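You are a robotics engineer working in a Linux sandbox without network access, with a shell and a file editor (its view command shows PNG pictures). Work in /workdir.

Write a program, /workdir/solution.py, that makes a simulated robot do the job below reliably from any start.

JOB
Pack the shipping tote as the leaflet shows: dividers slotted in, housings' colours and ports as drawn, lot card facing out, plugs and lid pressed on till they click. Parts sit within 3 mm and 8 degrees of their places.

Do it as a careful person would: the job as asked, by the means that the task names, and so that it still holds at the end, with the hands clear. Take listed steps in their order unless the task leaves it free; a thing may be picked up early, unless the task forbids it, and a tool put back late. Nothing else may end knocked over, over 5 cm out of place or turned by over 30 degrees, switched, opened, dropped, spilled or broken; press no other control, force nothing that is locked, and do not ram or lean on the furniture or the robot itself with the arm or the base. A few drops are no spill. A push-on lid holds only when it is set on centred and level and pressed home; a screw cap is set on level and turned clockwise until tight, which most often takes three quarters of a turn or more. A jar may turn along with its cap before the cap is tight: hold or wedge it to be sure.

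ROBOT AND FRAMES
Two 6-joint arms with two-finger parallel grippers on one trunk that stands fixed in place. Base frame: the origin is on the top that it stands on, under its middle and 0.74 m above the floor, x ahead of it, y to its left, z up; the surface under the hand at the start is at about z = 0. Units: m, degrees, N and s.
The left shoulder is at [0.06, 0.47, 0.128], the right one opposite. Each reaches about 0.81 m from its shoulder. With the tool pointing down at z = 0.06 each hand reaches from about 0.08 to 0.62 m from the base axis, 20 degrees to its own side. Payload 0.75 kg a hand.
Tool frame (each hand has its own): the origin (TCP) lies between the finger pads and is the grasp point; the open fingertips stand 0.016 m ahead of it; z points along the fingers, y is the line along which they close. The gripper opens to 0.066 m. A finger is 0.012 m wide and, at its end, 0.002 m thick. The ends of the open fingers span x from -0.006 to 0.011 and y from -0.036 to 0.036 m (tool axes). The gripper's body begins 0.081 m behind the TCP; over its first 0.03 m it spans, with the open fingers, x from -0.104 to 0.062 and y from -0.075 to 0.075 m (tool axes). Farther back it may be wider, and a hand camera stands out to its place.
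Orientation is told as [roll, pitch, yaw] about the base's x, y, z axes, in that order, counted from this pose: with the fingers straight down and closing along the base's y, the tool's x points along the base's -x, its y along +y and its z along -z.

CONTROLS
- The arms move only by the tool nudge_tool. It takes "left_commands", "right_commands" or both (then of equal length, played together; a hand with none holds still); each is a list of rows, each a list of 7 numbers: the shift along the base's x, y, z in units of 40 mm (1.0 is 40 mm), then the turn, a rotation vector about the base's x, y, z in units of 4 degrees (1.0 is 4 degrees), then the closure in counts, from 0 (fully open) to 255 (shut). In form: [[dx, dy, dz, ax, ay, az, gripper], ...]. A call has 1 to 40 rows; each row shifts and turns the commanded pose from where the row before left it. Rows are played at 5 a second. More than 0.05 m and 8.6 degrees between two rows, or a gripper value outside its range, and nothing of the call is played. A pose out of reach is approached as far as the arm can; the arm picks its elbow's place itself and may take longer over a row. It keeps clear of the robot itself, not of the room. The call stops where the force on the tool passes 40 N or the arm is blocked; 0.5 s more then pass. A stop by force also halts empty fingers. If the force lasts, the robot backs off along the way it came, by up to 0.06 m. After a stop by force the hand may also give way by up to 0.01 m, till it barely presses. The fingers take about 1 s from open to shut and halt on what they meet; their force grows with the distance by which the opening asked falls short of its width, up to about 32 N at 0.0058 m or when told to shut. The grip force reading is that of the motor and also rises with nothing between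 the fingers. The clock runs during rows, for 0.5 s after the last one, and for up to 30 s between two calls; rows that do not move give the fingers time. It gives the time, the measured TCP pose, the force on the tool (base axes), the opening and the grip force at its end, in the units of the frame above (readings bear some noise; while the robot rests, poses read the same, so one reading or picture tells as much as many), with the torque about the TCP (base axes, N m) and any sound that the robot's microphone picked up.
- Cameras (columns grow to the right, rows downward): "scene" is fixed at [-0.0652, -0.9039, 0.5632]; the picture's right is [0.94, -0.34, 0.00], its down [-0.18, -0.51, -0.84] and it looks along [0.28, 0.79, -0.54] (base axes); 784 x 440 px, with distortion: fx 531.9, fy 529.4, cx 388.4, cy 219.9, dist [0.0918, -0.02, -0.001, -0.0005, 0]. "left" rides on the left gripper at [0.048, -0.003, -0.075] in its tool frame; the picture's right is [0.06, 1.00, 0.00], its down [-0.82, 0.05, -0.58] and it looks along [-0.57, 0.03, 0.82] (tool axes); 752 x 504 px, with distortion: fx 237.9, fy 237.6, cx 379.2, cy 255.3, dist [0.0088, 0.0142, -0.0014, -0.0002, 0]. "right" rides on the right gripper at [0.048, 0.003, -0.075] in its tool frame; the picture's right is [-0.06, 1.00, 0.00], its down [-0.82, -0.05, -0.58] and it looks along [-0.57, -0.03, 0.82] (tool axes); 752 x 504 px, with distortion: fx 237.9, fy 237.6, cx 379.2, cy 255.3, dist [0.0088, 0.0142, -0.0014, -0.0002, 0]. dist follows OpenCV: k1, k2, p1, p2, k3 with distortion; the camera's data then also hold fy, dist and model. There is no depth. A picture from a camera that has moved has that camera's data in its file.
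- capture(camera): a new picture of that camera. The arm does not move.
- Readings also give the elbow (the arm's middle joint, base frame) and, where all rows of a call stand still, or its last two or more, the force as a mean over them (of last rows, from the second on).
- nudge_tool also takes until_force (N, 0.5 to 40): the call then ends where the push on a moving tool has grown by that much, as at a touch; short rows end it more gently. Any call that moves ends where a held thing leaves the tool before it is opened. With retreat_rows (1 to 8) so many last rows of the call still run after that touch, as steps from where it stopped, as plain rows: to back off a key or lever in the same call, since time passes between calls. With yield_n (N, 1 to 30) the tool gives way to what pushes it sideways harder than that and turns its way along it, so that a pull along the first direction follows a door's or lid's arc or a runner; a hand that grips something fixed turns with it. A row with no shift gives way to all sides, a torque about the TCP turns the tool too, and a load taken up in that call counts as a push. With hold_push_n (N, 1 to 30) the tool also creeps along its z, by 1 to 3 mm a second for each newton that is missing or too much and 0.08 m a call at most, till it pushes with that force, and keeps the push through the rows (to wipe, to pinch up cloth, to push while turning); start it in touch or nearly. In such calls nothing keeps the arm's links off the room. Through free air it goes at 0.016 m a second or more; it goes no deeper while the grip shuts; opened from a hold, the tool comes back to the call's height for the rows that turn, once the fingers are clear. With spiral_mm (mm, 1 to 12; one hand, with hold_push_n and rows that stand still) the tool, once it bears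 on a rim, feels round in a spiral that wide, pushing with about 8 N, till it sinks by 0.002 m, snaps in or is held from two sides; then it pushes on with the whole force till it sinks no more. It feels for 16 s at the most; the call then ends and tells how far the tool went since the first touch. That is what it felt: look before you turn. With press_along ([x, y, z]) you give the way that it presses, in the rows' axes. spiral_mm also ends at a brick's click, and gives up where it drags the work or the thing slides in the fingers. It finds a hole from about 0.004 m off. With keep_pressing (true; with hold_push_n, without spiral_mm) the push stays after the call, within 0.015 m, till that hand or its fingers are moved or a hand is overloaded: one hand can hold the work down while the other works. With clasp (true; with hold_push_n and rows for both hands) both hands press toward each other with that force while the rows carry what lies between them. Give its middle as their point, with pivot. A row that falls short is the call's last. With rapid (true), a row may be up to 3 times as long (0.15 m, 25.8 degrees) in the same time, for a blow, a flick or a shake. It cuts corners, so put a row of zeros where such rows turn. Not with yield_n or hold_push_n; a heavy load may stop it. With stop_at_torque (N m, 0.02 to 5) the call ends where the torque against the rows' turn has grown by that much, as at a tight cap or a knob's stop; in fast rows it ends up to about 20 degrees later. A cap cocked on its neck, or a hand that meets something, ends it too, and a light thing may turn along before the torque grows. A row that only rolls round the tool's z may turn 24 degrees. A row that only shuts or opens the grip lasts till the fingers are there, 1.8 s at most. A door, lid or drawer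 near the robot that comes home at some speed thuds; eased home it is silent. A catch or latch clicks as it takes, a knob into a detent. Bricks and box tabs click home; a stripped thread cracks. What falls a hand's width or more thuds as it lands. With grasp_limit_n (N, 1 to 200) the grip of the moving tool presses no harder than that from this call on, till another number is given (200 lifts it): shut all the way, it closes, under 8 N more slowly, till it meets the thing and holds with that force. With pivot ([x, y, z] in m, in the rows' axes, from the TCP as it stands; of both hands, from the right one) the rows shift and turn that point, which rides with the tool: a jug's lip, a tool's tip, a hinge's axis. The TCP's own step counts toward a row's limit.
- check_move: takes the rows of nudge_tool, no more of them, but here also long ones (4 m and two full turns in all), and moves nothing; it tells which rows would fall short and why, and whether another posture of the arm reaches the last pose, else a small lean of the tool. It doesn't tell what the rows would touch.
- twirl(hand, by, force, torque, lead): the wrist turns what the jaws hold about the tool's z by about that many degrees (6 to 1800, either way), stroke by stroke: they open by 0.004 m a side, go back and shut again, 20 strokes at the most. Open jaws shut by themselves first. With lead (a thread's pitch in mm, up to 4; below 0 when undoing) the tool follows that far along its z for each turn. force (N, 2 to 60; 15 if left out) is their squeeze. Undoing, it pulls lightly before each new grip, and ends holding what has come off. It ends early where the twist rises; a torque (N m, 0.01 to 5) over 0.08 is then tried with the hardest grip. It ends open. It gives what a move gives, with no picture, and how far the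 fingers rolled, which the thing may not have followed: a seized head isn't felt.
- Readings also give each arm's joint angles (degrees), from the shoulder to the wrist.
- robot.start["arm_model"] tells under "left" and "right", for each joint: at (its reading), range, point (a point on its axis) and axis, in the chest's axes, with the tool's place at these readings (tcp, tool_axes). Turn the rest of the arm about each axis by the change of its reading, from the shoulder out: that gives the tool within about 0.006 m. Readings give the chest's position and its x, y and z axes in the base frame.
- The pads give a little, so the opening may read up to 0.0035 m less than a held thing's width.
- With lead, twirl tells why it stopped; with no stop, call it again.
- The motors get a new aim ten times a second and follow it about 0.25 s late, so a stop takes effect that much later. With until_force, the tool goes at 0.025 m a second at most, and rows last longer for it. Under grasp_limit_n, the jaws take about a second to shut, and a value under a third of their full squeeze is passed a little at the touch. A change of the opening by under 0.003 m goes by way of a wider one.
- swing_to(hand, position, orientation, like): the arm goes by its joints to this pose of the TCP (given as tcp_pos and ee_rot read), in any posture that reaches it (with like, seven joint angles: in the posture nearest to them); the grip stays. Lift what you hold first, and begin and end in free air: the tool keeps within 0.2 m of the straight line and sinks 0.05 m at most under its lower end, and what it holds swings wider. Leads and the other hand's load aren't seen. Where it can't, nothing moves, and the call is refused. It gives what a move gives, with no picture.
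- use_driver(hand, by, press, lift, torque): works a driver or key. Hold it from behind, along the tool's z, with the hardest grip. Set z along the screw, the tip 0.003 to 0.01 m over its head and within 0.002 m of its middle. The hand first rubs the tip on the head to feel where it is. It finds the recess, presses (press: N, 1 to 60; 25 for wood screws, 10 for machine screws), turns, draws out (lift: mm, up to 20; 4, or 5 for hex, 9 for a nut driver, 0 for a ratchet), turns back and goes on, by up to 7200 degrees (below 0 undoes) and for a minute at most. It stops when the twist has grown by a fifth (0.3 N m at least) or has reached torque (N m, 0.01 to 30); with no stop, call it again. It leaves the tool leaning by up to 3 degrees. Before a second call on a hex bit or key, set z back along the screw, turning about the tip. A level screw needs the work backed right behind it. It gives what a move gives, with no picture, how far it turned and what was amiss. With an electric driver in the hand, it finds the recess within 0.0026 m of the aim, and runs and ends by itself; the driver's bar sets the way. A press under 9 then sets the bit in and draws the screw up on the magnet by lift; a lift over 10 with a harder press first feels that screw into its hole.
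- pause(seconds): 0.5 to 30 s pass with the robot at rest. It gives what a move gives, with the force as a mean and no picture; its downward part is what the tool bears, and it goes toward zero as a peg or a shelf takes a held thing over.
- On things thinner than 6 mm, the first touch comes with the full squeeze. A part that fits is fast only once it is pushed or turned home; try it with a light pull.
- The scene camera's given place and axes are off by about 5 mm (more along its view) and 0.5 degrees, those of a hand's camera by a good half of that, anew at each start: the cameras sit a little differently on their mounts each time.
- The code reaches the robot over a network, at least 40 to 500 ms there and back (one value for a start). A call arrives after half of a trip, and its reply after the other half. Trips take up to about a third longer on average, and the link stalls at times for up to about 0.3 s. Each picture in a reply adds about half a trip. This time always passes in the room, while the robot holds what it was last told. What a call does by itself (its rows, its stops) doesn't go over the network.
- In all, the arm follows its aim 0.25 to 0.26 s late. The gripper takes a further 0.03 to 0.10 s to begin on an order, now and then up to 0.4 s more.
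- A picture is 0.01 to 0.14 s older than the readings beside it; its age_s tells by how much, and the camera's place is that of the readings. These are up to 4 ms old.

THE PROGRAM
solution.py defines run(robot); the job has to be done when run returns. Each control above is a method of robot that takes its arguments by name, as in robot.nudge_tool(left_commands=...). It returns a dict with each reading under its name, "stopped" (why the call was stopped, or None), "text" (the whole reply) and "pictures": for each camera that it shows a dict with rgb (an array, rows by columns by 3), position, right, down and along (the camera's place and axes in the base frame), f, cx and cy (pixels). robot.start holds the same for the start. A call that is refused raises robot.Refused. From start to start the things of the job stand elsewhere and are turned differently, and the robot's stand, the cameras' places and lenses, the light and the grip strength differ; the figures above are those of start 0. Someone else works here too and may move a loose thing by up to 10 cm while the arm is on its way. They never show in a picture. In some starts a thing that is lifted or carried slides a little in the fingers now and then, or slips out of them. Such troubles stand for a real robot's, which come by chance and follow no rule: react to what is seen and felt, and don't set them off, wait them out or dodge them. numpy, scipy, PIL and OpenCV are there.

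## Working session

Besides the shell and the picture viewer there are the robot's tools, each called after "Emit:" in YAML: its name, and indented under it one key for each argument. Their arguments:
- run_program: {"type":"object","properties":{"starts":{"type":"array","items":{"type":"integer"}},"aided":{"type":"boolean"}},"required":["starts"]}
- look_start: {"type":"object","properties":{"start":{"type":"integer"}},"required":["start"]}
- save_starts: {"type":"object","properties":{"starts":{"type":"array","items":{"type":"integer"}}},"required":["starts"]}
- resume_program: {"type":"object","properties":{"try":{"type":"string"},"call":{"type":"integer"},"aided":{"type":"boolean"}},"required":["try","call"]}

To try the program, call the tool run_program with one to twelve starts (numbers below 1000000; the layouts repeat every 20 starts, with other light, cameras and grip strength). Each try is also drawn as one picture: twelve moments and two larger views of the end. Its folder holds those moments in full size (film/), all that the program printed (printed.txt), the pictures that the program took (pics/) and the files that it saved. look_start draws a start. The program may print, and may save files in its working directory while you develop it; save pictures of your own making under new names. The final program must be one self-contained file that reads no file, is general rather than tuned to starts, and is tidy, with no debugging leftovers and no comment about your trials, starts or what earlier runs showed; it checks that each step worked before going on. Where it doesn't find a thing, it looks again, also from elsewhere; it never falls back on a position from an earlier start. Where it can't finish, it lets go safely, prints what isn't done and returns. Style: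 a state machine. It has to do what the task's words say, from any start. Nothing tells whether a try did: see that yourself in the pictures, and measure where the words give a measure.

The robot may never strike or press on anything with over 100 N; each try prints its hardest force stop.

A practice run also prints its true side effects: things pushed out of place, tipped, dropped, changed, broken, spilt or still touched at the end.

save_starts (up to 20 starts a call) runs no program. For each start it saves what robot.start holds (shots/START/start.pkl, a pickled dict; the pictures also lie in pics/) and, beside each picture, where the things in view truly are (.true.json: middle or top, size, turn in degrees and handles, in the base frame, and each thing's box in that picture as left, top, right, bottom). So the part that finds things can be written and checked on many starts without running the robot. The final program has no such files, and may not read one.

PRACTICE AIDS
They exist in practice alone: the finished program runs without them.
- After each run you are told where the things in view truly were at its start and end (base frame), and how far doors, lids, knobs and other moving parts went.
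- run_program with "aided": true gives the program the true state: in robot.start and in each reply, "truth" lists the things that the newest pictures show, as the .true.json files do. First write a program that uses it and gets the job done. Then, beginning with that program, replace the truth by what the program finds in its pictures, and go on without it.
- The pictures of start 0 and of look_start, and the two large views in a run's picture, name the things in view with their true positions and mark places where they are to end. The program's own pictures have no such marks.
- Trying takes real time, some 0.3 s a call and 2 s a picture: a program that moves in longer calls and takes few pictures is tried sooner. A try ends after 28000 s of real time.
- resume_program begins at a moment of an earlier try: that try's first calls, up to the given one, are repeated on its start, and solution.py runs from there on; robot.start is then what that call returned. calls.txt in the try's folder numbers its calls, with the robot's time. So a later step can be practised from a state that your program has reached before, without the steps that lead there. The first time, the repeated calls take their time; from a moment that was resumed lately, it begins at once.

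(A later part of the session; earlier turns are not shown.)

View /workdir/v/m.png

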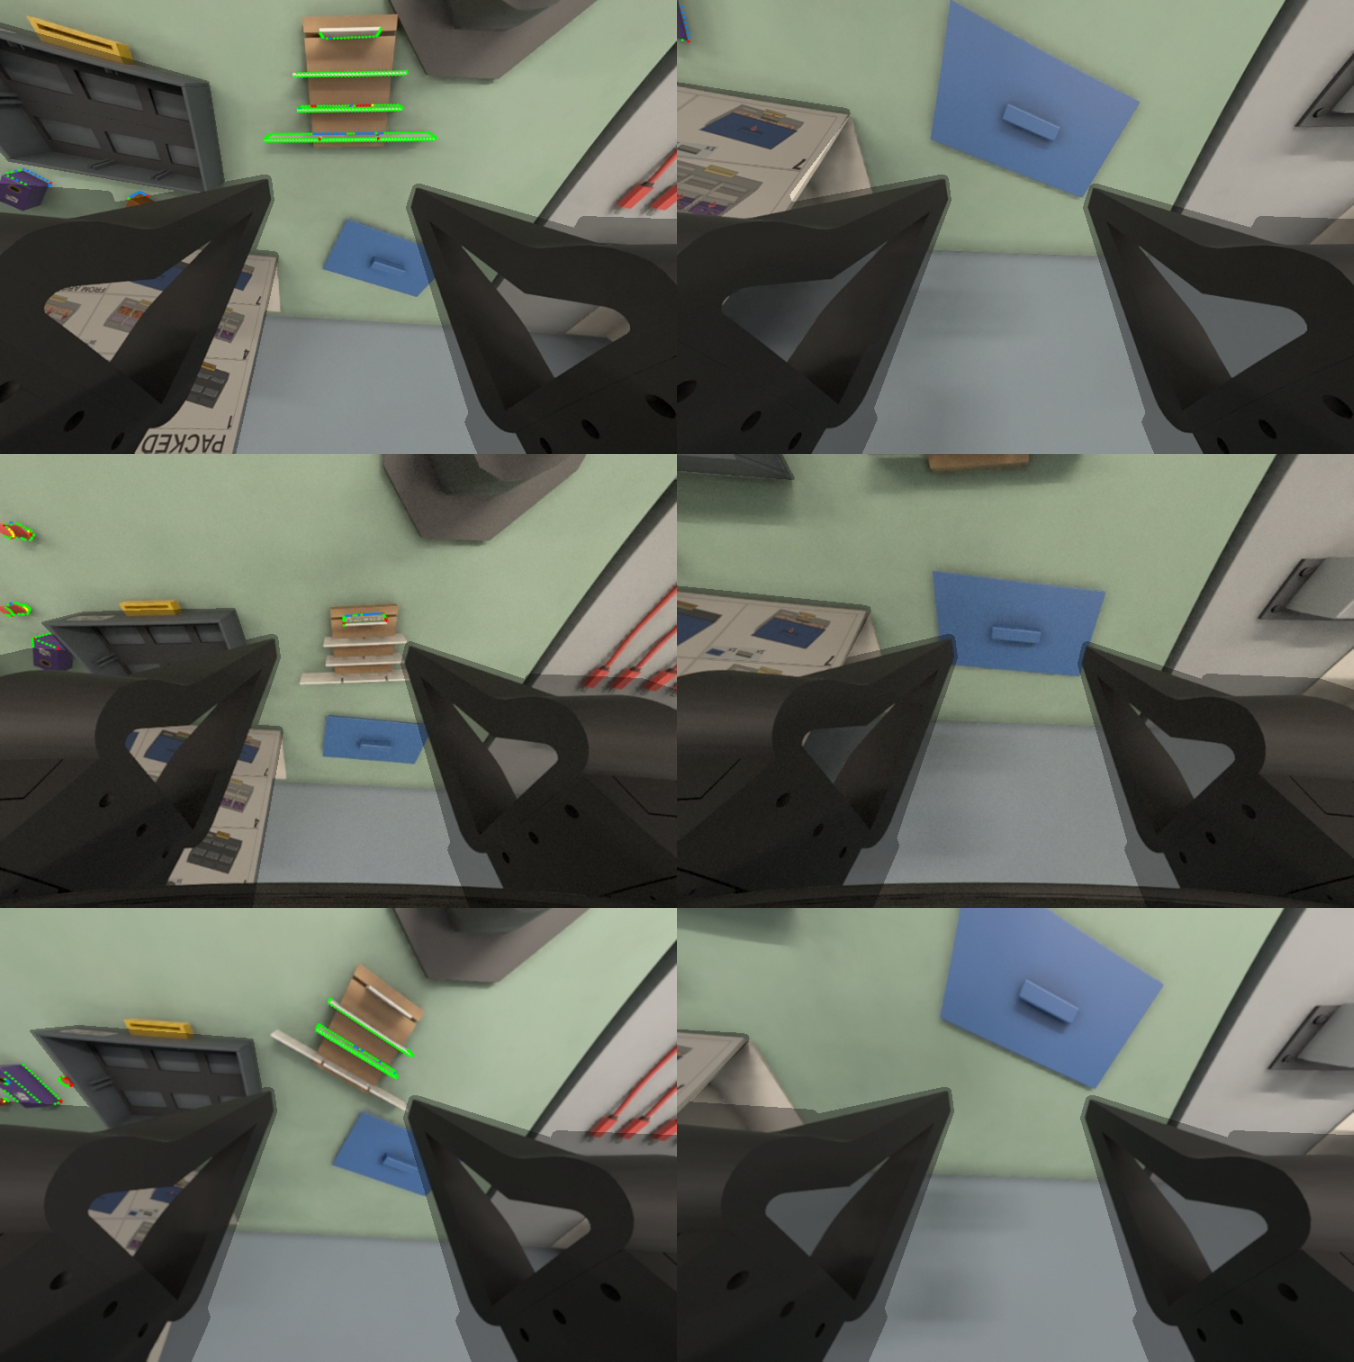

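```bash
cd /workdir && python3 - <<'E'
from ed import *
sub('20','''    shape: Shape
    pose: np.ndarray

    @property
    def middle''','''    """A shape at a pose; it is unsure while it is not known which way its mark faces."""
    shape: Shape
    pose: np.ndarray
    unsure: bool = False

    @property
    def middle''','''    def within(self, pose):''','''    def distance(self, point):
        return self.shape.body.distance(apply(inverse(self.pose), point))

    def within(self, pose):''','''LEAFLET_LEAN = turn_y(30 * DEG)
''','''LEAFLET_LEAN = turn_y(30 * DEG)
WALL = obstacle("wall behind the leaflet", Block((210, 500), (-1000, 1000), (0, 1000)))
''','''for s in (1, -1)]



def finger_points''','''for s in (1, -1)]


def finger_points''')
cut('60','def faced(','def guesses','''def faced(view, thing):
    """A box turned so that its mark is where the picture shows it."""
    mark, middle = thing.shape.mark, thing.shape.body.middle
    if mark is None:
        return thing
    turns = (np.eye(4), turn_z(np.pi), turn_x(np.pi), turn_y(np.pi))
    poses = [thing.pose @ shift(*middle) @ turn @ shift(*-middle) for turn in turns]
    contrasts = [view.contrast(mark, pose) for pose in poses]
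    best = max((c for c in contrasts if c is not None), default=None)
    if best is None or 0.08 <= best <= 0.13:
        return replace(thing, unsure=True)
    return Thing(thing.shape, poses[contrasts.index(best if best > 0.1 else None)])


''')
cut('60','def parts_in','def wood_in','''def parts_in(view, shapes, wood):
    """Each patch of these shapes' colours: the shapes, its place and the thing, if it is one."""
    plates = [shape for shape in shapes if shape.colour & WHITE]
    groups = [([s], s.colour) for s in shapes if s not in plates] + [(plates, WHITE | GREEN)]
    for group, colour in groups:
        for pixels in view.blobs(colour, 25, closed=3) if group else ():
            middle = view.locate(pixels.mean(0), 0.015)[0]
            if in_workspace(middle):
                plain = length(middle - view.eye) < 0.5 and (LID in group or whole(view, pixels))
                yield group, middle, recognise(view, pixels, group, wood) if plain else None


''')
cut('60','\n\ndef wall_behind',None,'')
sub('70','''        self.leaflet = self.wall = None
        self.table_points = np.zeros((0, 3))
''','''        self.leads = []
        self.leaflet = None
''','''        things = [self.leaflet, self.wall] + self.wood + self.loose
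        return ROBOT_SOLIDS + self.tote_solids() + [
            solid for thing in things if thing not in (None, but) for solid in thing.solids]
''','''        things = self.wood + self.loose
        if self.leaflet:
            things += [self.leaflet, Thing(WALL, shift(self.leaflet.pose[0, 3]))]
        return ROBOT_SOLIDS + self.tote_solids(but) + [
            solid for thing in things if thing is not but for solid in thing.solids]
''')
cut('70','    def notice','    def forget','''    def notice(self, view, shapes=PARTS):
        """Takes in the loose parts that a picture shows, and forgets those that are gone."""
        view.cover(self.leaflet.corners)
        view.cover(apply(self.tote, TOTE.body.corners), 1)
        for thing in list(self.loose):
            inside = (thing.corners + thing.middle) / 2
            if (view.shows(view.project(thing.corners)).all()
                    and view.share(inside, thing.shape.colour) == 0):
                self.forget(thing)
        for group, middle, thing in parts_in(view, shapes, self.wood_solids()):
            if thing is None:
                self.leads.append((group, middle))
            else:
                self.remember(faced(view, thing))

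    def notice_wood(self, view):
        view.cover(self.leaflet.corners)
        for wood in wood_in(view):
            same = [old for old in self.wood if length(old.middle - wood.middle) < 0.09]
            best = max(same + [wood], key=lambda thing: np.prod(thing.shape.body.half))
            self.wood = [old for old in self.wood if old not in same] + [best]

    def remember(self, thing):
        same = [old for old in self.loose if length((old.middle - thing.middle)[:2]) < 0.014]
        if not (thing.unsure and any(old.shape is thing.shape for old in same)):
            self.loose = [old for old in self.loose if old not in same] + [thing]

''')
sub('50','''    def grip(self, opening):
        self.asked_opening = opening
        self._play([self.aim] * 2)
''','''    def grip(self, opening):
        self.asked_opening = opening
        self._play([self.aim] * 2)

    def press(self, newtons, **options):
        """Creeps down until the tool pushes with this force."""
        self._play([self.aim] * 6, hold_push_n=newtons, press_along=[0, 0, -1], **options)
        self.aim = self.q - self.SAG
''')
E
git init -q . 2>/dev/null; printf 'runs\nshots\npics\nv\n__pycache__\n*.pkl\n' > .gitignore
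rm src/90_packer.py
cat > src/85_surveyor.py <<'E'


# ----------------------------------------------------------------- surveying

class Surveyor:
    """Takes the hand cameras round the table to find things."""
    SPOTS = ((0.1, -0.24), (0.27, -0.36), (0.45, -0.38), (0.36, -0.14),
             (0.16, 0.05), (0.42, 0.08), (0.25, 0.33), (0.48, 0.38))

    def __init__(self, scene, planner):
        self.scene, self.planner = scene, planner

    def place_cameras(self):
        """Draws the hands back and finds where the cameras sit on them."""
        for arm in reversed(self.scene.arms):
            arm.move(shift(0.27 - arm.tool[0, 3], 0, max(0.24 - arm.tool[2, 3], 0)) @ arm.tool, 0.2)
            for lean, y in ((25, 0.38), (35, 0.3), (10, 0.45), (0, 0.25)):
                pose = standing(0.3, y * np.sign(arm.shoulder[1]), 0, 0.22) @ turn_y(lean * DEG)
                arm.follow([arm.posture(pose @ DOWNWARD)])
                if self.scene.calibrate_camera(arm):
                    break

    def find_leaflet(self):
        arm = self.scene.arms[0]
        for y, elevation in ((0.0, 42), (0.08, 55), (-0.05, 50)):
            pose = viewpoint((0.52, y, 0.06), -8 * DEG, elevation * DEG, 0.38)
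            if self.planner.view_from(arm, [pose]):
                leaflet = leaflet_in(self.scene.look(arm), standing(0.5, -0.04))
                if leaflet:
                    self.scene.leaflet = leaflet
                    return
        raise Trouble("the leaflet's stand is not in sight")

    def views_of(self, spot, elevations=(80, 70, 60, 50), turn=0.0, distance=0.33):
        """A picture of a spot from each hand that can get one, the nearer arm's first."""
        for arm in sorted(self.scene.arms, key=lambda arm: length(arm.shoulder[:2] - spot[:2])):
            poses = [viewpoint((*spot[:2], 0), azimuth + turn, elevation * DEG, distance)
                     for elevation in elevations for azimuth in (0, bearing(arm, spot))]
            if self.planner.view_from(arm, poses):
                yield arm, self.scene.look(arm)

    def find_tote(self):
        for spot in ((0.28, 0.05), (0.35, 0.04), (0.2, 0.05), (0.28, -0.06), (0.28, 0.16)):
            if any(self.scene.find_tote(arm, view)
                   for arm, view in self.views_of(spot, (85, 75, 65, 55), distance=0.36)):
                return
        raise Trouble("the tote is not in sight")

    def calibrate_arms(self):
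        """Each hand looks at the tote from several sides, to learn its arm's errors."""
        looks = ((0, 70, 0.3), (0, 62, 0.19), (35, 80, 0.23), (-40, 75, 0.21), (80, 85, 0.19),
                 (0, 45, 0.27), (25, 50, 0.25), (-25, 50, 0.25), (0, 55, 0.36), (0, 35, 0.3))
        for arm in self.scene.arms:
            learnt = 0
            for turn, elevation, distance in looks:
                middle = apply(self.scene.tote, (0, 0, 0.04))
                azimuth = bearing(arm, middle) + turn * DEG * np.sign(arm.shoulder[1])
                pose = viewpoint(middle, azimuth, elevation * DEG, distance)
                if learnt < 5 and self.planner.view_from(arm, [pose], room=0.03):
                    learnt += self.scene.track_tote(arm, self.scene.look(arm), least=0.75)
            if learnt < 3:
                raise Trouble("the tote is not where it was")
            if arm is self.scene.arms[0]:
                self.find_leaflet()

    def look_at(self, spot, **angles):
        for arm, view in islice(self.views_of(spot, **angles), 1):
            self.scene.track_tote(arm, view, least=0.8)
            self.scene.notice_wood(view)
            self.scene.notice(view)

    def survey(self):
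        for spot in self.SPOTS:
            self.look_at(spot)

    def known(self, shape):
        return [thing for thing in self.scene.loose if thing.shape is shape and not thing.unsure]

    def _leads(self, shape):
        """Where something was seen that might be a part of this shape."""
        return [thing.middle for thing in self.scene.loose if thing.shape is shape] + [
            spot for shapes, spot in reversed(self.scene.leads) if shape in shapes
            and all(thing.distance(spot) > 0.015 for thing in self.scene.loose)]

    def search(self, shape):
        """Follows up leads and goes over the table, from ever new angles, till it finds a part."""
        for angles in ({}, {"elevations": (55, 65, 45), "distance": 0.24},
                       {"elevations": (65, 75, 55), "turn": 40 * DEG, "distance": 0.28}):
            seen = []
            while not self.known(shape):
                spots = [np.array(spot[:2]) for spot in self._leads(shape) + list(self.SPOTS)
                         if all(length(old - spot[:2]) > 0.04 for old in seen)]
                if not spots:
                    break
                seen.append(spots[0])
                self.look_at(spots[0], **angles)
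                if any(thing.shape is shape for thing in self.scene.loose):
                    break
        return bool(self.known(shape))
E
cat > src/88_handler.py <<'E'


# ------------------------------------------------------------------ handling

@dataclass(eq=False)
class Place:
    """A part's pose in the tote, how far above that it first may touch, and its push."""
    shape: Shape
    pose: np.ndarray
    entry: float
    push: float
    clicks: bool = False


POCKETS = (-0.076, 0.0, 0.076)
ROWS = {PURPLE_HOUSING: 0.033, ORANGE_HOUSING: -0.033}
STEPS = (
    [Place(LONG_DIVIDER, shift(z=0.009), 0.041, 6)],
    [Place(SHORT_DIVIDER, standing(x, 0, 90 * DEG, 0.009), 0.041, 6) for x in (-0.038, 0.038)],
    *([Place(shape, shift(x, y, 0.004), 0.005, 6) for x in POCKETS] for shape, y in ROWS.items()),
    [Place(PLUG, shift(x + PORT_X, y, 0.02), 0.006, 15, True)
     for x, y in product(POCKETS, ROWS.values())],
    [Place(CARD, shift(0, -0.0802, 0.002), 0.018, 4)],
    [Place(LID, shift(z=0.043), 0.007, 25, True)],
)


def squared(pose, grip):
    """A part's pose in tool axes, once the pads have centred and squared it."""
    between = pose @ grip.frame
    axis = between[:3, 1] * np.sign(between[1, 1])
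    return shift(y=-between[1, 3]) @ turned_about(pose, between[:3, 3], np.cross(axis, (0, 1, 0)))


def nearest_alike(shape, pose, wanted):
    return min(shape.alike(pose), key=lambda alike: length(difference(alike, wanted)[3:]))


class Handler:
    """Picks parts up, carries them and sets them in, measuring before each touch."""

    def __init__(self, scene, planner):
        self.scene, self.planner = scene, planner

    def measure(self, arm, view, part, mm, degrees):
        """Fits a part that lies on the table anew; tells if it is still there."""
        lean = 3 if part.shape.colour & WHITE else 0.3
        doubt = (on_table(part.pose, mm, degrees, 0.5, lean)
                 + self.scene.calibration.doubt(arm.name, arm.q, part.pose))
        screens = [solid for solid in self.scene.obstacles(but=part)
                   if nearby([solid], part.middle, 0.1)]
        fit = match(view, part, doubt, screens, search=mm > 2)
        if fit.good():
            part.pose = fit.pose
        return fit.good()

    def measure_held(self, arm, viewer, view, slid):
        """Fits a held part, which may have slid so much; tells if it is still there."""
        held = arm.held.within(arm.tool)
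        into = adjoint(inverse(arm.held.pose))
        doubt = arm.held_doubt + into @ spread((slid, 0.2, slid), (0.3, 2 * slid, 0.3)) @ into.T
        if viewer is not arm:
            doubt += sum(self.scene.calibration.tote_doubt(hand.name, hand.q)[1] for hand in (arm, viewer))
        screens = self.scene.tote_solids() + self.scene.screens(viewer, loads=False)
        fit = match(view, held, doubt, screens, search=slid > 1)
        if fit.good():
            arm.held.pose, arm.held_doubt = inverse(arm.tool) @ fit.pose, fit.covariance
        return fit.good()

    def pick(self, part, leg):
        arm = leg.arm
        part.pose = leg.source
        arm.asked_opening = WIDEST
        if not self.planner.travel(arm, raised(part.pose @ leg.grasp, HOVER)):
            raise Trouble(f"there is no way to the {part.shape.name}")
        view = self.scene.look(arm)
        if not self.measure(arm, view, part, 3, 3):
            self.scene.forget(part)
            self.scene.notice(view)
            return False
        arm.asked_opening = leg.opening
        arm.move(raised(part.pose @ leg.grasp, 0.022))
        if not self.measure(arm, self.scene.look(arm), part, 1, 1):
            return False
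        goal = part.pose @ leg.grasp
        arm.move(goal, 0.04)
        arm.settle(goal, across=MM, tries=3)
        in_hand = squared(inverse(arm.tool) @ part.pose, leg.grip)
        arm.grip(0)
        if not -0.004 < arm.opening - leg.grip.width < 0.003:
            arm.grip(leg.opening)
            arm.move(raised(arm.tool, HOVER))
            return False
        self.scene.forget(part)
        into = adjoint(inverse(in_hand))
        arm.held, arm.held_doubt = Thing(part.shape, in_hand), into @ spread(0.5, 1) @ into.T
        arm.move(raised(arm.tool, HOVER), 0.08)
        return True

    def observe(self, arm, target):
        """Brings the other hand to where it sees a held part from the side."""
        viewer, subject = self.scene.other(arm), raised(target, 0.04)[:3, 3]
        azimuths = [bearing(viewer, subject) + turn * DEG for turn in (0, 20, -20, 40, -40, 60, -60)]
        poses = [viewpoint(subject, azimuth, elevation * DEG, distance)
                 for elevation, distance in ((35, 0.25), (35, 0.3), (25, 0.35))
                 for azimuth in azimuths if abs(np.sin(azimuth - heading(target))) > 0.5]
        viewer.asked_opening = WIDEST
        return [viewer] if self.planner.view_from(viewer, poses, alone=False, room=0.03) else []

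    def sight(self, arm, viewers, slid):
        for viewer in viewers:
            view = self.scene.look(viewer)
            if not self.scene.track_tote(viewer, view):
                self.scene.track_tote(viewer, view, 3, 2)
            self.measure_held(arm, viewer, view, slid)

    def goal(self, leg, place):
        target = nearest_alike(place.shape, self.scene.tote @ place.pose, leg.target)
        return target @ inverse(leg.arm.held.pose)

    def insert(self, leg, place):
        arm = leg.arm
        if not self.planner.travel(arm, raised(self.goal(leg, place), HOVER + 0.01)):
            raise Trouble("there is no way to the tote")
        viewers = [arm] + (self.observe(arm, leg.target) if place.shape.colour & (WHITE | BLUE) else [])
        self.sight(arm, viewers, 2)
        arm.move(raised(self.goal(leg, place), place.entry + 0.008), 0.06)
        self.sight(arm, viewers, 0.3)
        goal, foot = self.goal(leg, place), arm.held.pose[:3, 3]
        arm.settle(raised(goal, place.entry + 0.003), foot, twist=0.4 * DEG)
        self.sink(arm, goal, foot, place)
        self.release(arm)
        self.scene.calibration.covariance[:6, :6] += spread((1, 1, 0), (0, 0, 0.5))

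    def sink(self, arm, goal, foot, place):
        arm.press(place.push, spiral_mm=3)

    def release(self, arm):
        arm.grip(min(arm.opening + 0.006, WIDEST))
        arm.held = None
        arm.move(raised(arm.tool, HOVER), 0.08)

    def set_down(self, leg):
        arm = leg.arm
        if not self.planner.travel(arm, raised(leg.target @ inverse(arm.held.pose), HOVER)):
            raise Trouble("there is no way to a free place")
        self.sight(arm, [arm], 2)
        arm.move(raised(leg.target @ inverse(arm.held.pose), 0.003), 0.06)
        arm.press(2)
        self.scene.remember(arm.held.within(arm.tool))
        self.release(arm)
E
cat > src/90_packer.py <<'E'


# ------------------------------------------------------------------- packing

class State(Enum):
    PREPARE = auto()
    CHOOSE = auto()
    PICK = auto()
    INSERT = auto()
    SET_DOWN = auto()
    CHECK = auto()
    DONE = auto()


class Packer:
    def __init__(self, robot):
        self.scene = Scene(robot)
        self.planner = Planner(self.scene)
        self.surveyor = Surveyor(self.scene, self.planner)
        self.handler = Handler(self.scene, self.planner)
        self.filled = {}
        self.part = self.place = self.leg = None
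        self.state = State.PREPARE

    def run(self):
        while self.state is not State.DONE:
            self.state = getattr(self, self.state.name.lower())()

    def prepare(self):
        self.surveyor.place_cameras()
        self.surveyor.find_leaflet()
        self.surveyor.find_tote()
        self.surveyor.calibrate_arms()
        self.surveyor.survey()
        return State.CHOOSE

    def choose(self):
        steps = [[place for place in step if place not in self.filled] for step in STEPS]
        places = next((step for step in steps if step), None)
        if places is None:
            return State.DONE
        if not self.surveyor.search(places[0].shape):
            raise Trouble("not found")
        pairs = list(product(self.surveyor.known(places[0].shape), places))
        for plan, options in ((self.planner.leg, pairs), (self.planner.relay, pairs[:1])):
            legs = [(plan(part, self.scene.tote @ place.pose), part, place) for part, place in options]
            legs = [leg for leg in legs if leg[0]]
            if legs:
                self.leg, self.part, self.place = min(legs, key=lambda leg: leg[0].cost)
                return State.PICK
        raise Trouble("no plan")

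    def pick(self):
        if not self.handler.pick(self.part, self.leg):
            return State.CHOOSE
        return State.INSERT if self.leg.final else State.SET_DOWN

    def insert(self):
        self.handler.insert(self.leg, self.place)
        return State.CHECK

    def set_down(self):
        self.handler.set_down(self.leg)
        return State.CHOOSE

    def check(self):
        arm = self.leg.arm
        arm.grip(WIDEST)
        view = self.scene.look(arm)
        self.scene.track_tote(arm, view)
        thing = Thing(self.place.shape, self.place.pose)
        fit = match(view, thing.within(self.scene.tote), spread(1.5, 2), self.scene.tote_solids(), search=False)
        thing.pose = inverse(self.scene.tote) @ fit.pose
        self.filled[self.place] = thing
        self.scene.packed.append(thing)
        return State.CHOOSE
E
python3 - <<'E'
import sys; sys.path.insert(0,'/workdir')
from ed import *
sub('70','def screens(self, arm):','def screens(self, arm, loads=True):','for hand in self.arms if hand.held]','for hand in self.arms if hand.held and loads]')
sub('50','self.held = None','self.held = self.held_doubt = None')
E
cat > dev/x4.py <<'E'
def rel(s,arm):
    "held part relative to its place, tote axes"
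    p=G['p']
    if not arm.held or not p.leg.final: return ''
    t=nearest_alike(p.place.shape,p.scene.tote@p.place.pose,p.leg.target);d=difference(arm.tool@arm.held.pose,t);R=p.scene.tote[:3,:3].T
    return np.r_[R@d[:3],R@d[3:]]*U
def _play(s,r,aims,**k):
    x=rel(None,s)
    if len(x) and length(x[:2])<15: log('    at',x,'F',s.force,'w%.1f'%(s.opening*1e3),k or '')
hook(Arm,'_play',_play)
def _fl(tag):
    def f(s,r,*a,**k):
        fit,g=G['fit'];log('  ',tag,*[x.name for x in a if isinstance(x,Arm)][-1:],'%.2f %d'%(fit.share,fit.count),as_step(inverse(g)@fit.pose)*U,'' if r else 'FAIL')
    return f
hook(Handler,'measure',_fl('measure'));hook(Handler,'measure_held',_fl('held'));hook(Packer,'check',_fl('CHECK'))
hook(Arm,'grip',lambda s,r,o:o==0 and log('   grip %.1f'%(s.opening*1e3)))
def _ch(p,r):
    l=p.leg
    if r is State.PICK: log('CHOOSE t=%d'%G['r'].t,desc(p.part),p.place.pose[:2,3]*1e3,l.arm.name,'cost %.1f'%l.cost,'lean %d'%(np.arccos(-(l.target@l.grasp)[2,2]*.999999)/DEG+.5),'' if l.final else 'RELAY')
hook(Packer,'choose',_ch)
hook(Packer,'prepare',lambda p,r:log(*map(desc,p.scene.loose+p.scene.wood+[p.scene.leaflet])))
def main(robot):
    p=G['p']=Packer(robot);p.run()
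E
python3 build.py dev/wrap.py dev/x4.py; python3 -m pyflakes solution.py 2>&1 | head; python3 -c "import solution"
```

```text
python3.13: No module named pyflakes
```

Emit:
run_program:
  starts: [0]
  aided: true

```text
start 0: the program ran to its end; ended at 364 s after 171 calls; force stops 0; side effects: none; picture: runs/012_start0/film.png
truly, at the start (base frame, m): shipping tote middle [0.234, 0.033, 0.025], turned -97.0 degrees; long divider middle [0.235, 0.339, 0.021], turned -86.0 degrees; short divider middle [0.201, 0.336, 0.021], turned -86.0 degrees; short divider middle [0.167, 0.334, 0.021], turned -86.0 degrees; lot card middle [0.133, 0.331, 0.025], turned -86.0 degrees; valve housing middle [0.399, 0.082, 0.011], turned 151.0 degrees; valve housing middle [0.183, -0.396, 0.011], turned -156.0 degrees; valve housing middle [0.362, -0.169, 0.011], turned -44.0 degrees; valve housing middle [0.218, -0.501, 0.011], turned 100.0 degrees; valve housing middle [0.386, -0.016, 0.011], turned -40.0 degrees; valve housing middle [0.241, -0.197, 0.011], turned -161.0 degrees; port plug middle [0.09, -0.103, 0.011], turned -152.0 degrees; port plug middle [0.297, -0.277, 0.011], turned -121.0 degrees; port plug middle [0.401, -0.343, 0.011], turned 80.0 degrees; port plug middle [0.42, -0.124, 0.011], turned 31.0 degrees; port plug middle [0.42, -0.451, 0.011], turned 146.0 degrees
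truly, at the end (base frame, m): shipping tote middle [0.234, 0.03, 0.025], turned -95.0 degrees; long divider middle [0.244, 0.029, 0.025], turned -95.0 degrees; short divider middle [0.24, -0.009, 0.025], turned -5.0 degrees; short divider middle [0.247, 0.066, 0.025], turned -5.0 degrees; lot card middle [0.13, 0.331, 0.025], turned -86.0 degrees; valve housing middle [0.276, 0.027, 0.015], turned -95.0 degrees; valve housing middle [0.183, -0.396, 0.011], turned -156.0 degrees; valve housing middle [0.269, -0.05, 0.015], turned -95.0 degrees; valve housing middle [0.218, -0.501, 0.011], turned 100.0 degrees; valve housing middle [0.386, -0.016, 0.011], turned -40.0 degrees; valve housing middle [0.241, -0.197, 0.011], turned -161.0 degrees; port plug middle [0.09, -0.103, 0.011], turned -152.0 degrees; port plug middle [0.297, -0.277, 0.011], turned -121.0 degrees; port plug middle [0.401, -0.343, 0.011], turned 80.0 degrees; port plug middle [0.42, -0.124, 0.011], turned 31.0 degrees; port plug middle [0.42, -0.451, 0.011], turned 146.0 degrees
CRASH Trouble('no plan')
```

```bash
cd /workdir; sed -n '/CHOOSE/,$p' runs/012_start0/log.txt | cut -c1-260 | head -120
```

```text
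 50 CHOOSE t=87 long(238,339,21 y94) [0. 0.] left cost 0.0 lean 0 
 52    measure left 0.98 64 [ 1.8  0.9  0.1  0.7 -1.1 -0.1] 
 54    measure left 0.95 125 [ 0.3 -0.1  0.1 -0.5  0.1 -0. ] 
 56    grip 1.8
 58     at [-0.6  0.7 55.5 -0.4  1.2 -0.4] F [-1.7  2.7  0.2] w1.8 
 60   tote left 1.00 117 [ 0.1  0.2  0.6  0.1  0.  -0.1]
 60    held left 0.97 116 [-1.8 -0.6  9.8 -0.1  4.1  0.3] 
 61   tote right 0.82 377 [-0.9  0.5  1.   0.   0.2  0. ]
 61    held right 0.94 75 [ 4.3 -0.2 -6.6 -0.3 -3.5 -0.1] 
 62     at [ 1.6  1.8 49.   0.1 -0.3 -0. ] F [ 1.3 -3.9  0.1] w1.8 
 63   tote left 1.00 111 [-0.1  0.   0.1  0.   0.  -0. ]
 63    held left 0.71 80 [-0.5  0.5 -0.3 -0.   0.2 -0.2] 
 64   tote right 0.83 377 [ 0.  -0.  -0.  -0.   0.   0.1]
 64    held right 0.92 70 [ 0.2 -0.2 -0.  -0.2 -0.1  0.2] 
 65     at [-0.9  0.4 46.3 -0.5  0.2 -0.1] F [0.1 0.8 0.4] w1.8 
 66     at [-0.5  0.2 43.1 -0.7  0.3  0.2] F [0.  1.4 0.4] w1.8 
 67    TEXT ['the left tool went since the first touch: [-0.0038, -0.0026, -0.0003]']
 67     at [ 5.  -2.5  0.5 -0.5 -0.   1. ] F [-1.7  6.1  8.3] w1.8 {'hold_push_n': 6, 'press_along': [0, 0, -1], 'spiral_mm': 3}
 68     at [ 5.2 -2.4  0.4 -0.5 -0.1  1. ] F [ 0.6 -1.9  0. ] w7.8 
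 71   tote left 0.97 189 [ 2.1 -3.1  0.2 -0.1 -0.1  0.9]
 71    CHECK 0.99 74 [ 0.1  0.2  0.2 -0.  -0.6 -0.2] 
 71 CHOOSE t=137 shor(169,335,20 y94) [-38.   0.] left cost 0.0 lean 0 
 74    measure left 0.97 37 [-0.  -0.5 -0.   0.1 -0.   0.1] 
 76    measure left 0.97 98 [ 4.2  0.9  0.7  0.5 -1.3 -0.1] 
 79    grip 2.1
 81     at [ 0.1  0.7 57.  -0.5  1.3 -0.3] F [-1.6  3.  -0.3] w2.1 
 83   tote left 1.00 101 [ 1.  -0.1  0.2 -0.  -0.1 -0. ]
 83    held left 1.00 61 [-0.   0.3 -0.9  0.  -1.5 -0. ] 
 84   tote right 0.97 200 [ 0.5  0.1  0.1 -0.  -0.  -0.1]
 84    held right 0.93 41 [-0.6 -0.5  3.6 -0.5  2.5  0. ] 
 85     at [ 1.1 -0.6 50.  -0.1 -0.2  0.1] F [ 1.9 -3.4 -0.5] w2.1 
 86   tote left 0.99 91 [-0.2 -0.1  0.1  0.   0.  -0. ]
 86    held left 1.00 50 [ 0.1  0.4 -0.2  0.7  0.   0.1] 
 87   tote right 0.99 189 [ 0.1 -0.   0.1 -0.   0.  -0. ]
 87    held right 0.93 41 [-0.1 -0.2 -0.1 -0.2  0.2  0. ] 
 88     at [ 0.8 -0.2 44.5 -0.1  0.4  0.1] F [ 0.  -0.4  1.4] w2.1 
 89     at [-2.5 -0.3 43.3 -0.   1.2 -0.2] F [0.1 1.  0.6] w2.1 
 90     at [ 0.2 -1.9 42.2 -0.5  0.7  0.3] F [0.1 1.5 0.8] w2.1 
 91     at [ 0.9  1.1 42.7  0.3  0.4 -0. ] F [ 0.2 -1.  -1.6] w2.1 
 92     at [ 0.2 -0.6 46.4  0.   0.3  0.1] F [ 0.8 -1.7 -1.3] w2.1 
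 93     at [-0.1  2.1 43.9  0.6  0.6 -0.4] F [-1.   0.4  0.1] w2.1 
 94    TEXT ['the left tool went since the first touch: [0.0005, -0.0023, -0.0003]']
 94     at [ 2.7  2.2  0.2  0.6  0.5 -0.3] F [-2.8  5.5  8.5] w2.1 {'hold_push_n': 6, 'press_along': [0, 0, -1], 'spiral_mm': 3}
 95     at [ 2.5  2.6 -3.5  0.5  0.8  0. ] F [-0.1  0.7 -0.2] w8.4 
 98   tote left 1.00 124 [ 2.   0.7  0.   0.   0.  -0.7]
 98    CHECK 0.98 91 [ 0.7 -0.5  0.1  0.5 -0.6  0. ] 
 98 CHOOSE t=195 shor(204,338,20 y94) [38.  0.] left cost 0.1 lean 0 
101    measure left 1.00 40 [ 4.3 -2.1  0.2  0.7 -0.4 -0.1] 
103    measure left 0.98 61 [ 0.5  1.5  0.1  1.8 -0.  -0. ] 
105    grip 2.1
107     at [-0.1 -0.4 54.2 -0.3  1.3 -0.4] F [-1.6  3.9 -0.8] w2.1 
109   tote left 1.00 93 [-0.3 -0.2  0.1 -0.1  0.   0. ]
109    held left 0.98 61 [ 0.8 -0.1  1.4 -0.3 -0.6  0. ] 
110   tote right 0.96 309 [ 0.3  0.2 -0.2  0.  -0.1 -0. ]
110    held right 0.93 41 [-2.5 -0.8  2.9 -0.2  0.6 -0.1] 
111     at [ 0.   1.5 48.2 -0.2  0.3  0.4] F [ 1.4 -4.8 -0.2] w2.1 
112   tote left 1.00 80 [ 0.2  0.   0.4  0.  -0.1 -0. ]
112    held left 0.96 81 [ 0.2  0.6 -0.7  0.  -0.3  0.1] 
113   tote right 0.93 310 [-0.  0.  0. -0. -0. -0.]
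113    held right 0.95 41 [-0.4 -0.   0.7 -0.1  0.2 -0.1] 
114     at [-1.9 -0.4 44.2 -0.5  0.6 -0. ] F [-1.   1.9 -0.5] w2.1 
115     at [ 1.3  0.5 43.3 -0.3 -0.2 -0. ] F [ 0.8 -0.2  0.8] w2.1 
116     at [-0.7  0.6 42.6 -0.3  0.3 -0. ] F [ 0.4 -1.2  0.7] w2.1 
117     at [-0.3 -1.6 42.9 -0.8  0.2 -0. ] F [ 1.5 -2.3 -0.4] w2.1 
118     at [-0.9  1.2 42.9 -0.2  0.3 -0.1] F [ 0.9 -2.1 -0.8] w2.1 
119     at [ 1.1  0.5 43.8 -0.3 -0.2  0.3] F [ 2.6 -4.9 -0.2] w2.1 
120    TEXT ['the left tool went since the first touch: [0.0017, -0.0019, -0.0002]']
120     at [ 4.6  3.1  1.   0.3 -1.9  0.6] F [-1.8  6.4  5.6] w2.1 {'hold_push_n': 6, 'press_along': [0, 0, -1], 'spiral_mm': 3}
121     at [ 5.1  3.3 -4.4  0.1 -1.7  1. ] F [-0.8  2.1 -0.6] w8.4 
124   tote left 0.99 130 [ 3.3  1.6 -0.   0.  -0.1  0.5]
124    CHECK 1.00 98 [ 0.4 -0.9  1.3  0.9 -0.4  0.1] 
124 CHOOSE t=254 purp(366,-170,7 y-44) [76. 33.] right cost 1.4 lean 0 
127    measure right 0.89 88 [-2.5  3.   2.   0.1 -0.   0. ] 
129    measure right 0.92 127 [ 0.3 -0.   0.8  0.  -0.1  0. ] 
131    grip 27.6
133     at [-1.8 -1.2 66.2  0.8 -0.8  0.3] F [-0.1  0.2  1. ] w27.6 
134   tote right 0.71 184 [1.2 0.5 0.6 0.1 0.  0.2]
134    held right 0.75 92 [ 1.5 -0.2  1.4 -0.4 -0.  -0. ] 
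135     at [ 2.1  0.7 13.5  0.3 -0.  -0. ] F [-0.5  0.4 -0.1] w27.6 
136   tote right 0.84 256 [ 0.1 -0.   0.3  0.  -0.  -0. ]
136    held right 0.90 112 [-0.1 -0.  -0.1 -0.3  0.2 -0.1] 
137     at [ 2.7 -0.5  4.  -0.8 -0.6 -0.1] F [-1.  -1.8  0.5] w27.6 
138     at [-0.1 -0.6  6.1 -0.8  0.1 -0.1] F [-0.1  1.7 -2.6] w27.6 
139     at [ 0.3 -0.5  7.9 -0.8  0.2  0.4] F [ 0.1  0.9 -3.2] w27.6 
140     at [-0.3  1.3  9.1 -0.3  0.3  0.2] F [ 0.7  0.7 -2.3] w27.6 
141     at [-0.3  0.2 10.8 -0.7  0.2 -0.1] F [ 0.3 -0.3 -2.4] w27.6 
142     at [-2.   0.2  8.8 -0.6  0.5 -0.2] F [-0.3 -0.1 -0.6] w27.6 
143    TEXT ['the right tool went since the first touch: [-0.0001, -0.0008, -0.005]']
143     at [-2.9  0.8 -0.3 -0.6  1.1 -0.1] F [2.  3.3 9.1] w27.6 {'hold_push_n': 6, 'press_along': [0, 0, -1], 'spiral_mm': 3}
144     at [-2.1 -0.7 -0.9 -0.6  0.9  0.4] F [0.7 1.4 4.3] w32.4 
147   tote right 0.81 329 [-2.3  2.1  0.1  0.1  0.1  0.2]
147    CHECK 0.97 85 [ 0.5 -0.3  0.   0.5 -0.4  0. ] 
147 CHOOSE t=305 purp(402,81,10 y151) [ 0. 33.] left cost 1.5 lean 0 
150    measure left 0.88 87 [ 0.1 -1.3 -0.8  0.  -0.1 -0.2] 
152    measure left 0.85 123 [-0.1  0.3  0.4  0.   0.   0. ] 
155    grip 27.0
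157     at [ 2.4 -0.2 70.   0.3  2.6 -0.1] F [ 0.2 -0.6  0.5] w27.0 
158   tote left 0.97 148 [-0.1  1.  -0.   0.1 -0.   0. ]
158    held left 0.45 54 [-2.   0.2  2.6  0.2 -3.5  0.5] FAIL
159     at [-2.2 -0.3  3.4 -0.8  1.2  0.1] F [-0.2 -0.3  6.2] w27.0 
160   tote left 0.95 142 [-0.  -0.   0.5  0.   0.  -0. ]
160    held left 0.90 77 [-0.6 -0.   1.2  0.1 -0.3  0. ] 
161     at [-0.2  0.9  5.  -0.3 -0.1  0.3] F [ 2.1 -4.5 -1.2] w27.0 
162     at [-0.9  0.5  7.6 -0.3 -0.1  0.1] F [ 2.5 -3.9 -1.6] w27.0 
163     at [-0.6 -0.5  7.7 -0.5 -0.1  0.1] F [ 0.3 -1.9 -1.5] w27.0 
164     at [-0.2 -1.   7.9 -0.7 -0.3 -0.4] F [ 1.4 -2.  -0.9] w27.0 
165     at [ 0.3  0.8  8.4 -0.3 -0.5 -0.1] F [ 1.1 -2.4 -1.8] w27.0 
166     at [ 0.2  0.7  8.6 -0.3 -0.5  0.3] F [ 1.8 -3.7 -2.7] w27.0 
167    TEXT ['the left tool went since the first touch: [-0.0008, 0.0008, -0.0004]']
167     at [ 1.8  0.7 -0.7  0.3 -2.   0.6] F [ 1.7 -4.1  3.5] w27.0 {'hold_push_n': 6, 'press_along': [0, 0, -1], 'spiral_mm': 3}
168     at [ 0.5 -0.2 -1.8  0.3 -1.9  1. ] F [ 1.7 -4.6  5. ] w31.8 
171   tote left 0.93 228 [-1.8 -0.3 -0.3 -0.   0.1  0.5]
171    CHECK 0.99 86 [-0.5 -0.3 -0.4  0.3 -0.3 -0.2] 
171 Traceback (most recent call last):
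  File "solution.py", line 1712, in run
    self.state = getattr(self, self.state.name.lower())()
                 ~~~~~~~~~~~~~~~~~~~~~~~~~~~~~~~~~~~~~~^^
  File "solution.py", line 1785, in g
    r=f(s,*a,**k)
  File "solution.py", line 1736, in choose
```

```bash
cd /workdir/dev && python3 -c "
from rp import *
m=load()
f=m.Arm._play
def g(s,aims,**k):
    a0,q0=s.aim.copy(),s.q.copy();r=f(s,aims,**k)
    if m.G.get('want') is not None:
        np.set_printoptions(precision=2,suppress=True,linewidth=200,formatter={'float':lambda x:'%5.2f'%x})
        print(m.G['r'].n,(m.G['want']-q0)[:5]*57.3,(aims[-1]-a0)[:5]*57.3,(s.q-q0)[:5]*57.3);m.G['want']=None
    return r
m.Arm._play=g
m.hook(m.Arm,'_nudged',lambda s,r,*a:m.G.update(want=r))
try: replay(m,'012_start0')
except m.Trouble: pass
p=m.G['p'];part=p.surveyor.known(m.PURPLE_HOUSING)[0];print(m.desc(part))
arm=p.scene.arms[1];near=m.nearby(p.scene.obstacles(but=part),part.middle,.19)
for grip,gr in m.grasps(part.shape):
    pose=part.pose@gr
    if pose[2,2]<-.85: print(grip.width,(arm.posture(pose)*57.3).astype(int),'%.3f %.3f'%(m.clearance(m.apply(pose,m.HAND_POINTS),near),m.clearance(m.apply(pose,m.finger_points(.044)),near)),p.planner.effort(arm,pose,.044,near))
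"
```

```text
65 [ 0.00  0.51  0.00 -0.12  0.18] [-0.10  1.80  0.00 -0.09  0.38] [ 0.13  0.14  0.16 -0.21  0.23]
66 [ 0.00  0.28  0.00 -0.20 -0.24] [ 0.00  0.28  0.00 -0.20 -0.60] [ 0.02  0.38  0.01 -0.14 -0.22]
78 [ 0.00  0.00  0.00 -0.18 -0.32] [ 0.00  0.00  0.00 -0.18 -0.32] [-0.10 -0.06  0.07  0.11 -0.28]
88 [ 0.00  0.68  0.00  0.33 -0.10] [ 0.00  2.11  0.00  0.29 -0.18] [-0.04  0.31  0.47  0.27 -0.78]
89 [ 0.00  0.00  0.00  0.14  0.13] [ 0.00  0.00  0.00  0.14  0.49] [-0.05  0.06  0.16  0.51  0.43]
90 [ 0.00  0.00  0.00 -0.26 -0.55] [ 0.00  0.00  0.00 -0.60 -0.91] [ 0.02  0.18 -0.04 -0.72 -0.32]
91 [ 0.00 -0.24  0.00  0.43 -0.14] [ 0.00 -1.68  0.00  0.77 -0.14] [-0.02 -0.12  0.05  0.59 -0.58]
92 [ 0.00 -0.16  0.00 -0.11  0.39] [ 0.00 -0.16  0.00 -0.45  0.75] [ 0.04 -0.47  0.01 -0.33  0.51]
93 [ 0.00  0.30  0.00  0.15 -0.14] [ 0.00  1.74  0.00  0.49 -0.50] [-0.02  0.31 -0.02  0.66 -0.41]
114 [ 0.00  0.40  0.00 -0.30 -0.06] [-0.04  1.93 -0.12 -0.30 -0.02] [ 0.02  0.05  0.60 -0.22 -0.21]
115 [ 0.00  0.00  0.00 -0.13 -0.46] [ 0.00  0.00  0.00 -0.13 -0.46] [-0.00  0.02  0.11 -0.17 -0.93]
116 [ 0.00  0.00  0.00  0.04  0.33] [ 0.00  0.00  0.00  0.38  0.69] [ 0.02  0.06  0.04  0.22  0.35]
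117 [ 0.00 -0.15  0.00 -0.22 -0.04] [ 0.00 -1.57  0.00 -0.56 -0.40] [-0.02 -0.04  0.05 -0.50  0.11]
118 [ 0.00  0.00  0.00  0.33 -0.25] [ 0.00  0.00  0.00  0.67 -0.25] [ 0.05  0.02 -0.10  0.59 -0.09]
119 [ 0.00  0.00  0.00 -0.38 -0.05] [ 0.00  0.00  0.00 -0.72 -0.05] [-0.03 -0.13  0.06 -0.32 -0.35]
137 [ 0.00  0.59  0.00  0.61 -0.22] [ 0.00  1.03 -0.69  0.59  0.16] [-0.03  0.84  0.43  0.53 -0.35]
138 [ 0.00 -0.50  0.00  0.14 -0.41] [ 0.00 -1.94  0.00  0.14 -0.41] [ 0.02 -0.19 -0.13  0.27 -0.32]
139 [ 0.00 -0.23  0.00 -0.17  0.08] [ 0.00 -0.23  0.00 -0.51  0.44] [-0.03 -0.24  0.03  0.02  0.16]
140 [ 0.00  0.00  0.00 -0.11 -0.12] [ 0.00  0.00  0.00 -0.11 -0.48] [ 0.03 -0.09 -0.10 -0.46 -0.11]
141 [ 0.00  0.00  0.00  0.28  0.19] [ 0.00  0.00  0.00  0.62  0.55] [-0.04 -0.05 -0.27  0.35  0.54]
142 [ 0.00  0.35  0.00  0.00 -0.08] [ 0.00  1.79  0.00  0.00 -0.44] [ 0.06  0.21  0.06  0.04 -0.60]
154 [ 0.00  0.26  0.00 -0.28 -0.26] [ 0.00  0.26  0.00 -0.62 -0.26] [-0.10  0.23  0.28 -0.06 -0.63]
161 [ 0.00 -0.48  0.00 -0.22 -0.58] [-0.08 -2.05  0.00 -0.16 -0.67] [ 0.13 -0.19  0.11 -0.28 -0.98]
162 [ 0.00 -0.35  0.00 -0.24  0.27] [ 0.00 -0.35  0.00 -0.24  0.63] [-0.00 -0.36  0.11  0.01  0.25]
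163 [ 0.00  0.00  0.00 -0.23 -0.13] [ 0.00  0.00  0.00 -0.23 -0.49] [-0.03  0.02 -0.05 -0.19  0.13]
164 [ 0.00  0.00  0.00  0.00 -0.20] [ 0.00  0.00  0.00  0.00 -0.20] [ 0.04 -0.06  0.05 -0.28 -0.06]
165 [ 0.00  0.00  0.00  0.21 -0.18] [ 0.00  0.00  0.00  0.55 -0.18] [ 0.04 -0.06  0.02  0.26 -0.33]
166 [ 0.00  0.00  0.00 -0.14  0.16] [ 0.00  0.00  0.00 -0.48  0.52] [ 0.01 -0.04  0.02 -0.01  0.01]
purp(179,-399,10 y24 FALLEN)
0.028 [  27  -30  159    5   52 -175] -0.040 0.021 inf
0.028 [  31  -46  168    1   45 -169] -0.058 0.015 inf
0.028 [  49  -67  177  -13   45 -143] -0.059 0.004 inf
0.028 [  25   -2  141    6   71 -179] 0.012 0.030 inf
0.028 [  26  -15  150    6   61 -177] -0.011 0.027 inf
0.028 [ 27 -28 158   4  51   4] 0.008 0.024 2.087626999708689
0.028 [ 25 -14 149   5  61   1] 0.033 0.029 0.3588701515904484
0.028 [ 25   0 140   6  71   0] 0.030 0.030 1.4376798367835508
0.028 [ 43 -64 176 -10  42  29] -0.043 0.011 inf
0.028 [ 30 -44 167   1  43   9] -0.021 0.018 inf
0.06 [ 28 -27 159   5  50 -84] -0.009 0.004 inf
0.06 [ 49 -22 157 -11  54 -52] -0.006 0.004 inf
0.06 [ 63 -10 153 -20  61 -32] 0.005 0.004 inf
0.06 [ -11  -15  157   34   60 -144] -0.009 0.002 inf
0.06 [   6  -25  159   23   53 -119] -0.009 0.002 inf
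0.06 [ 26 -28 159   5  50  92] -0.008 0.004 inf
0.06 [  3 -24 159  23  53  58] -0.009 0.002 inf
0.06 [-12 -13 156  33  60  34] -0.007 0.000 inf
0.06 [ 62 -12 154 -20  62 146] -0.006 0.004 inf
0.06 [ 47 -23 157 -11  54 125] -0.009 0.004 inf
```

```bash
cd /workdir/dev && cat > t5.py <<'E'
from rp import *
ims=[];lab=[]
for run in ['012_start0']+[f'011_start{s}' for s in (1,2,3,4)]:
    m=load(f'/workdir/runs/{run}/solution.py');f=m.faced
    def g(v,t):
        r=f(v,t)
        if t.shape.mark is not None:
            mid=t.shape.body.middle;cs=[v.contrast(t.shape.mark,t.pose@m.shift(*mid)@x@m.shift(*-mid)) for x in (np.eye(4),m.turn_z(np.pi),m.turn_x(np.pi),m.turn_y(np.pi))]
            cs=sorted([c for c in cs if c is not None])[::-1]
            if not cs or cs[0]<.33 or not t.upright:
                ims.append(zoom(m,v,[],150,6,on=t.corners));lab.append(('' if t.upright else 'F ')+' '.join('%d'%(c*100) for c in cs[:2])+' d%d'%(100*m.length(v.eye-t.middle)))
            else: print('%s%d'%(t.shape.name[0],cs[0]*100),end=' ')
        return r
    m.faced=g
    replay(m,run,65 if run=='011_start4' else 51)
mont(ims,9,'../v/m.png',1,lab)
E
rm -f ../v/m.png; python3 t5.py
```

```text
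o36 o39 p49 p47 p39 o46 p53 p35 o42 p58 o42 p47 p46 o44 p60 o44 o49 p60 o54 o63 p71 o51 o42 p59 p54 o33 o43 p48 p43 o66 p39 o38 o42 p36 o63 p63 p35 o38 p66 o63 p37 o46 p43 o66 o62 p55 
```

View /workdir/v/m.png

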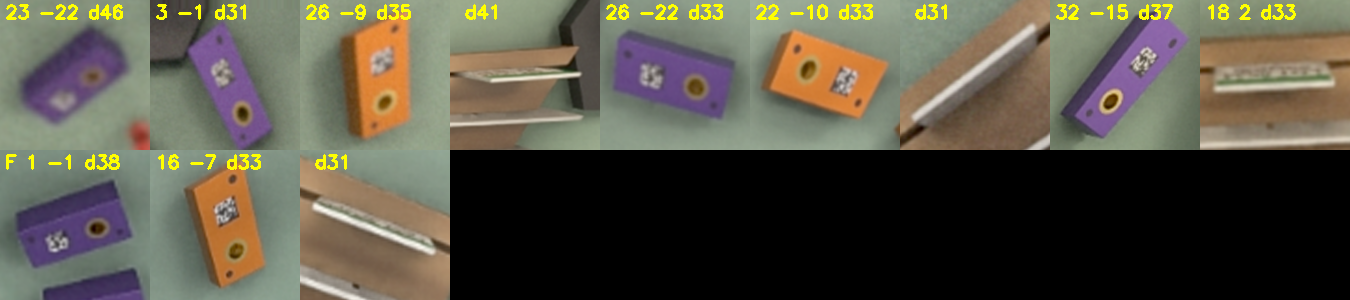

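```bash
cd /workdir && python3 - <<'E'
from ed import *
sub('30','self.red = rgb[..., 0]','self.blue = rgb[..., 2]','self._at(self.red, pixels)','self._at(self.blue, pixels)','(light + dark + 1)','(light + dark + 10)')
sub('60','''        thing = Thing(guess.shape, fit.pose)
        score = view.overlap(pixels, thing.corners) + 0.7 * fit.share + 0.08 * thing.upright
        if score > best_score:
            best, best_score = thing, score
    return best
''','''        thing = faced(view, Thing(guess.shape, fit.pose))
        score = view.overlap(pixels, thing.corners) + 0.7 * fit.share + 0.08 * thing.upright
        if thing.shape.mark is not None:
            score += 0.3 * (view.contrast(thing.shape.mark, thing.pose) or 0)
        if score > best_score:
            best, best_score = thing, score
    if best is not None and not best.upright and length(best.middle - view.eye) > 0.29:
        best.unsure = True
    return best
''')
sub('70','self.remember(faced(view, thing))','self.remember(thing)')
sub('50','0.27, 0.17, 0.18, 0.12]','0.27, 0.13, 0.15, 0.12]',
'q[free] += np.linalg.lstsq','q[free] += 0.75 * np.linalg.lstsq',
'across=0.6 * MM, height=1.2 * MM, twist=DEG, tries=6','across=0.8 * MM, height=1.5 * MM, twist=DEG, tries=6',
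'''press_along=[0, 0, -1], **options)
        self.aim = self.q - self.SAG
''','''press_along=[0, 0, -1], **options)
        self.aim = self.q - self.SAG

    def ease(self, newtons):
        """Takes back the lead of the command that a push has left."""
        rest = self.aim
        self.aim = rest - newtons * jacobian(self.shoulder, self.q)[2] / self.STIFFNESS
        self._play([rest])
''','''    SAG = np''','''    STIFFNESS = np.array([43, 265, 227, 78, 37, 10])
    SAG = np''')
cut('88','    def sink','    def release','''    def sink(self, arm, goal, foot, place):
        def height():
            return -arm.miss(goal, foot)[2]

        arm.move(shift(*arm.miss(raised(goal, place.entry - 0.006), foot)[:3]) @ arm.tool, 0.02)
        if height() > place.entry - 0.002:
            arm.press(place.push, spiral_mm=3)
        else:
            arm.press(place.push)
        if height() > 0.0025:
            arm.press(place.push, spiral_mm=3)
        arm.ease(place.push)

''')
sub('88','''        arm.press(2)
''','''        arm.press(2)
        arm.ease(2)
''')
E
cat > dev/short.py <<'E'
STEPS=([STEPS[2][1]],[STEPS[3][1]],STEPS[4][2:4],STEPS[5],STEPS[6])
E
python3 build.py dev/wrap.py dev/x4.py dev/short.py
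```

```text
(no output)
```

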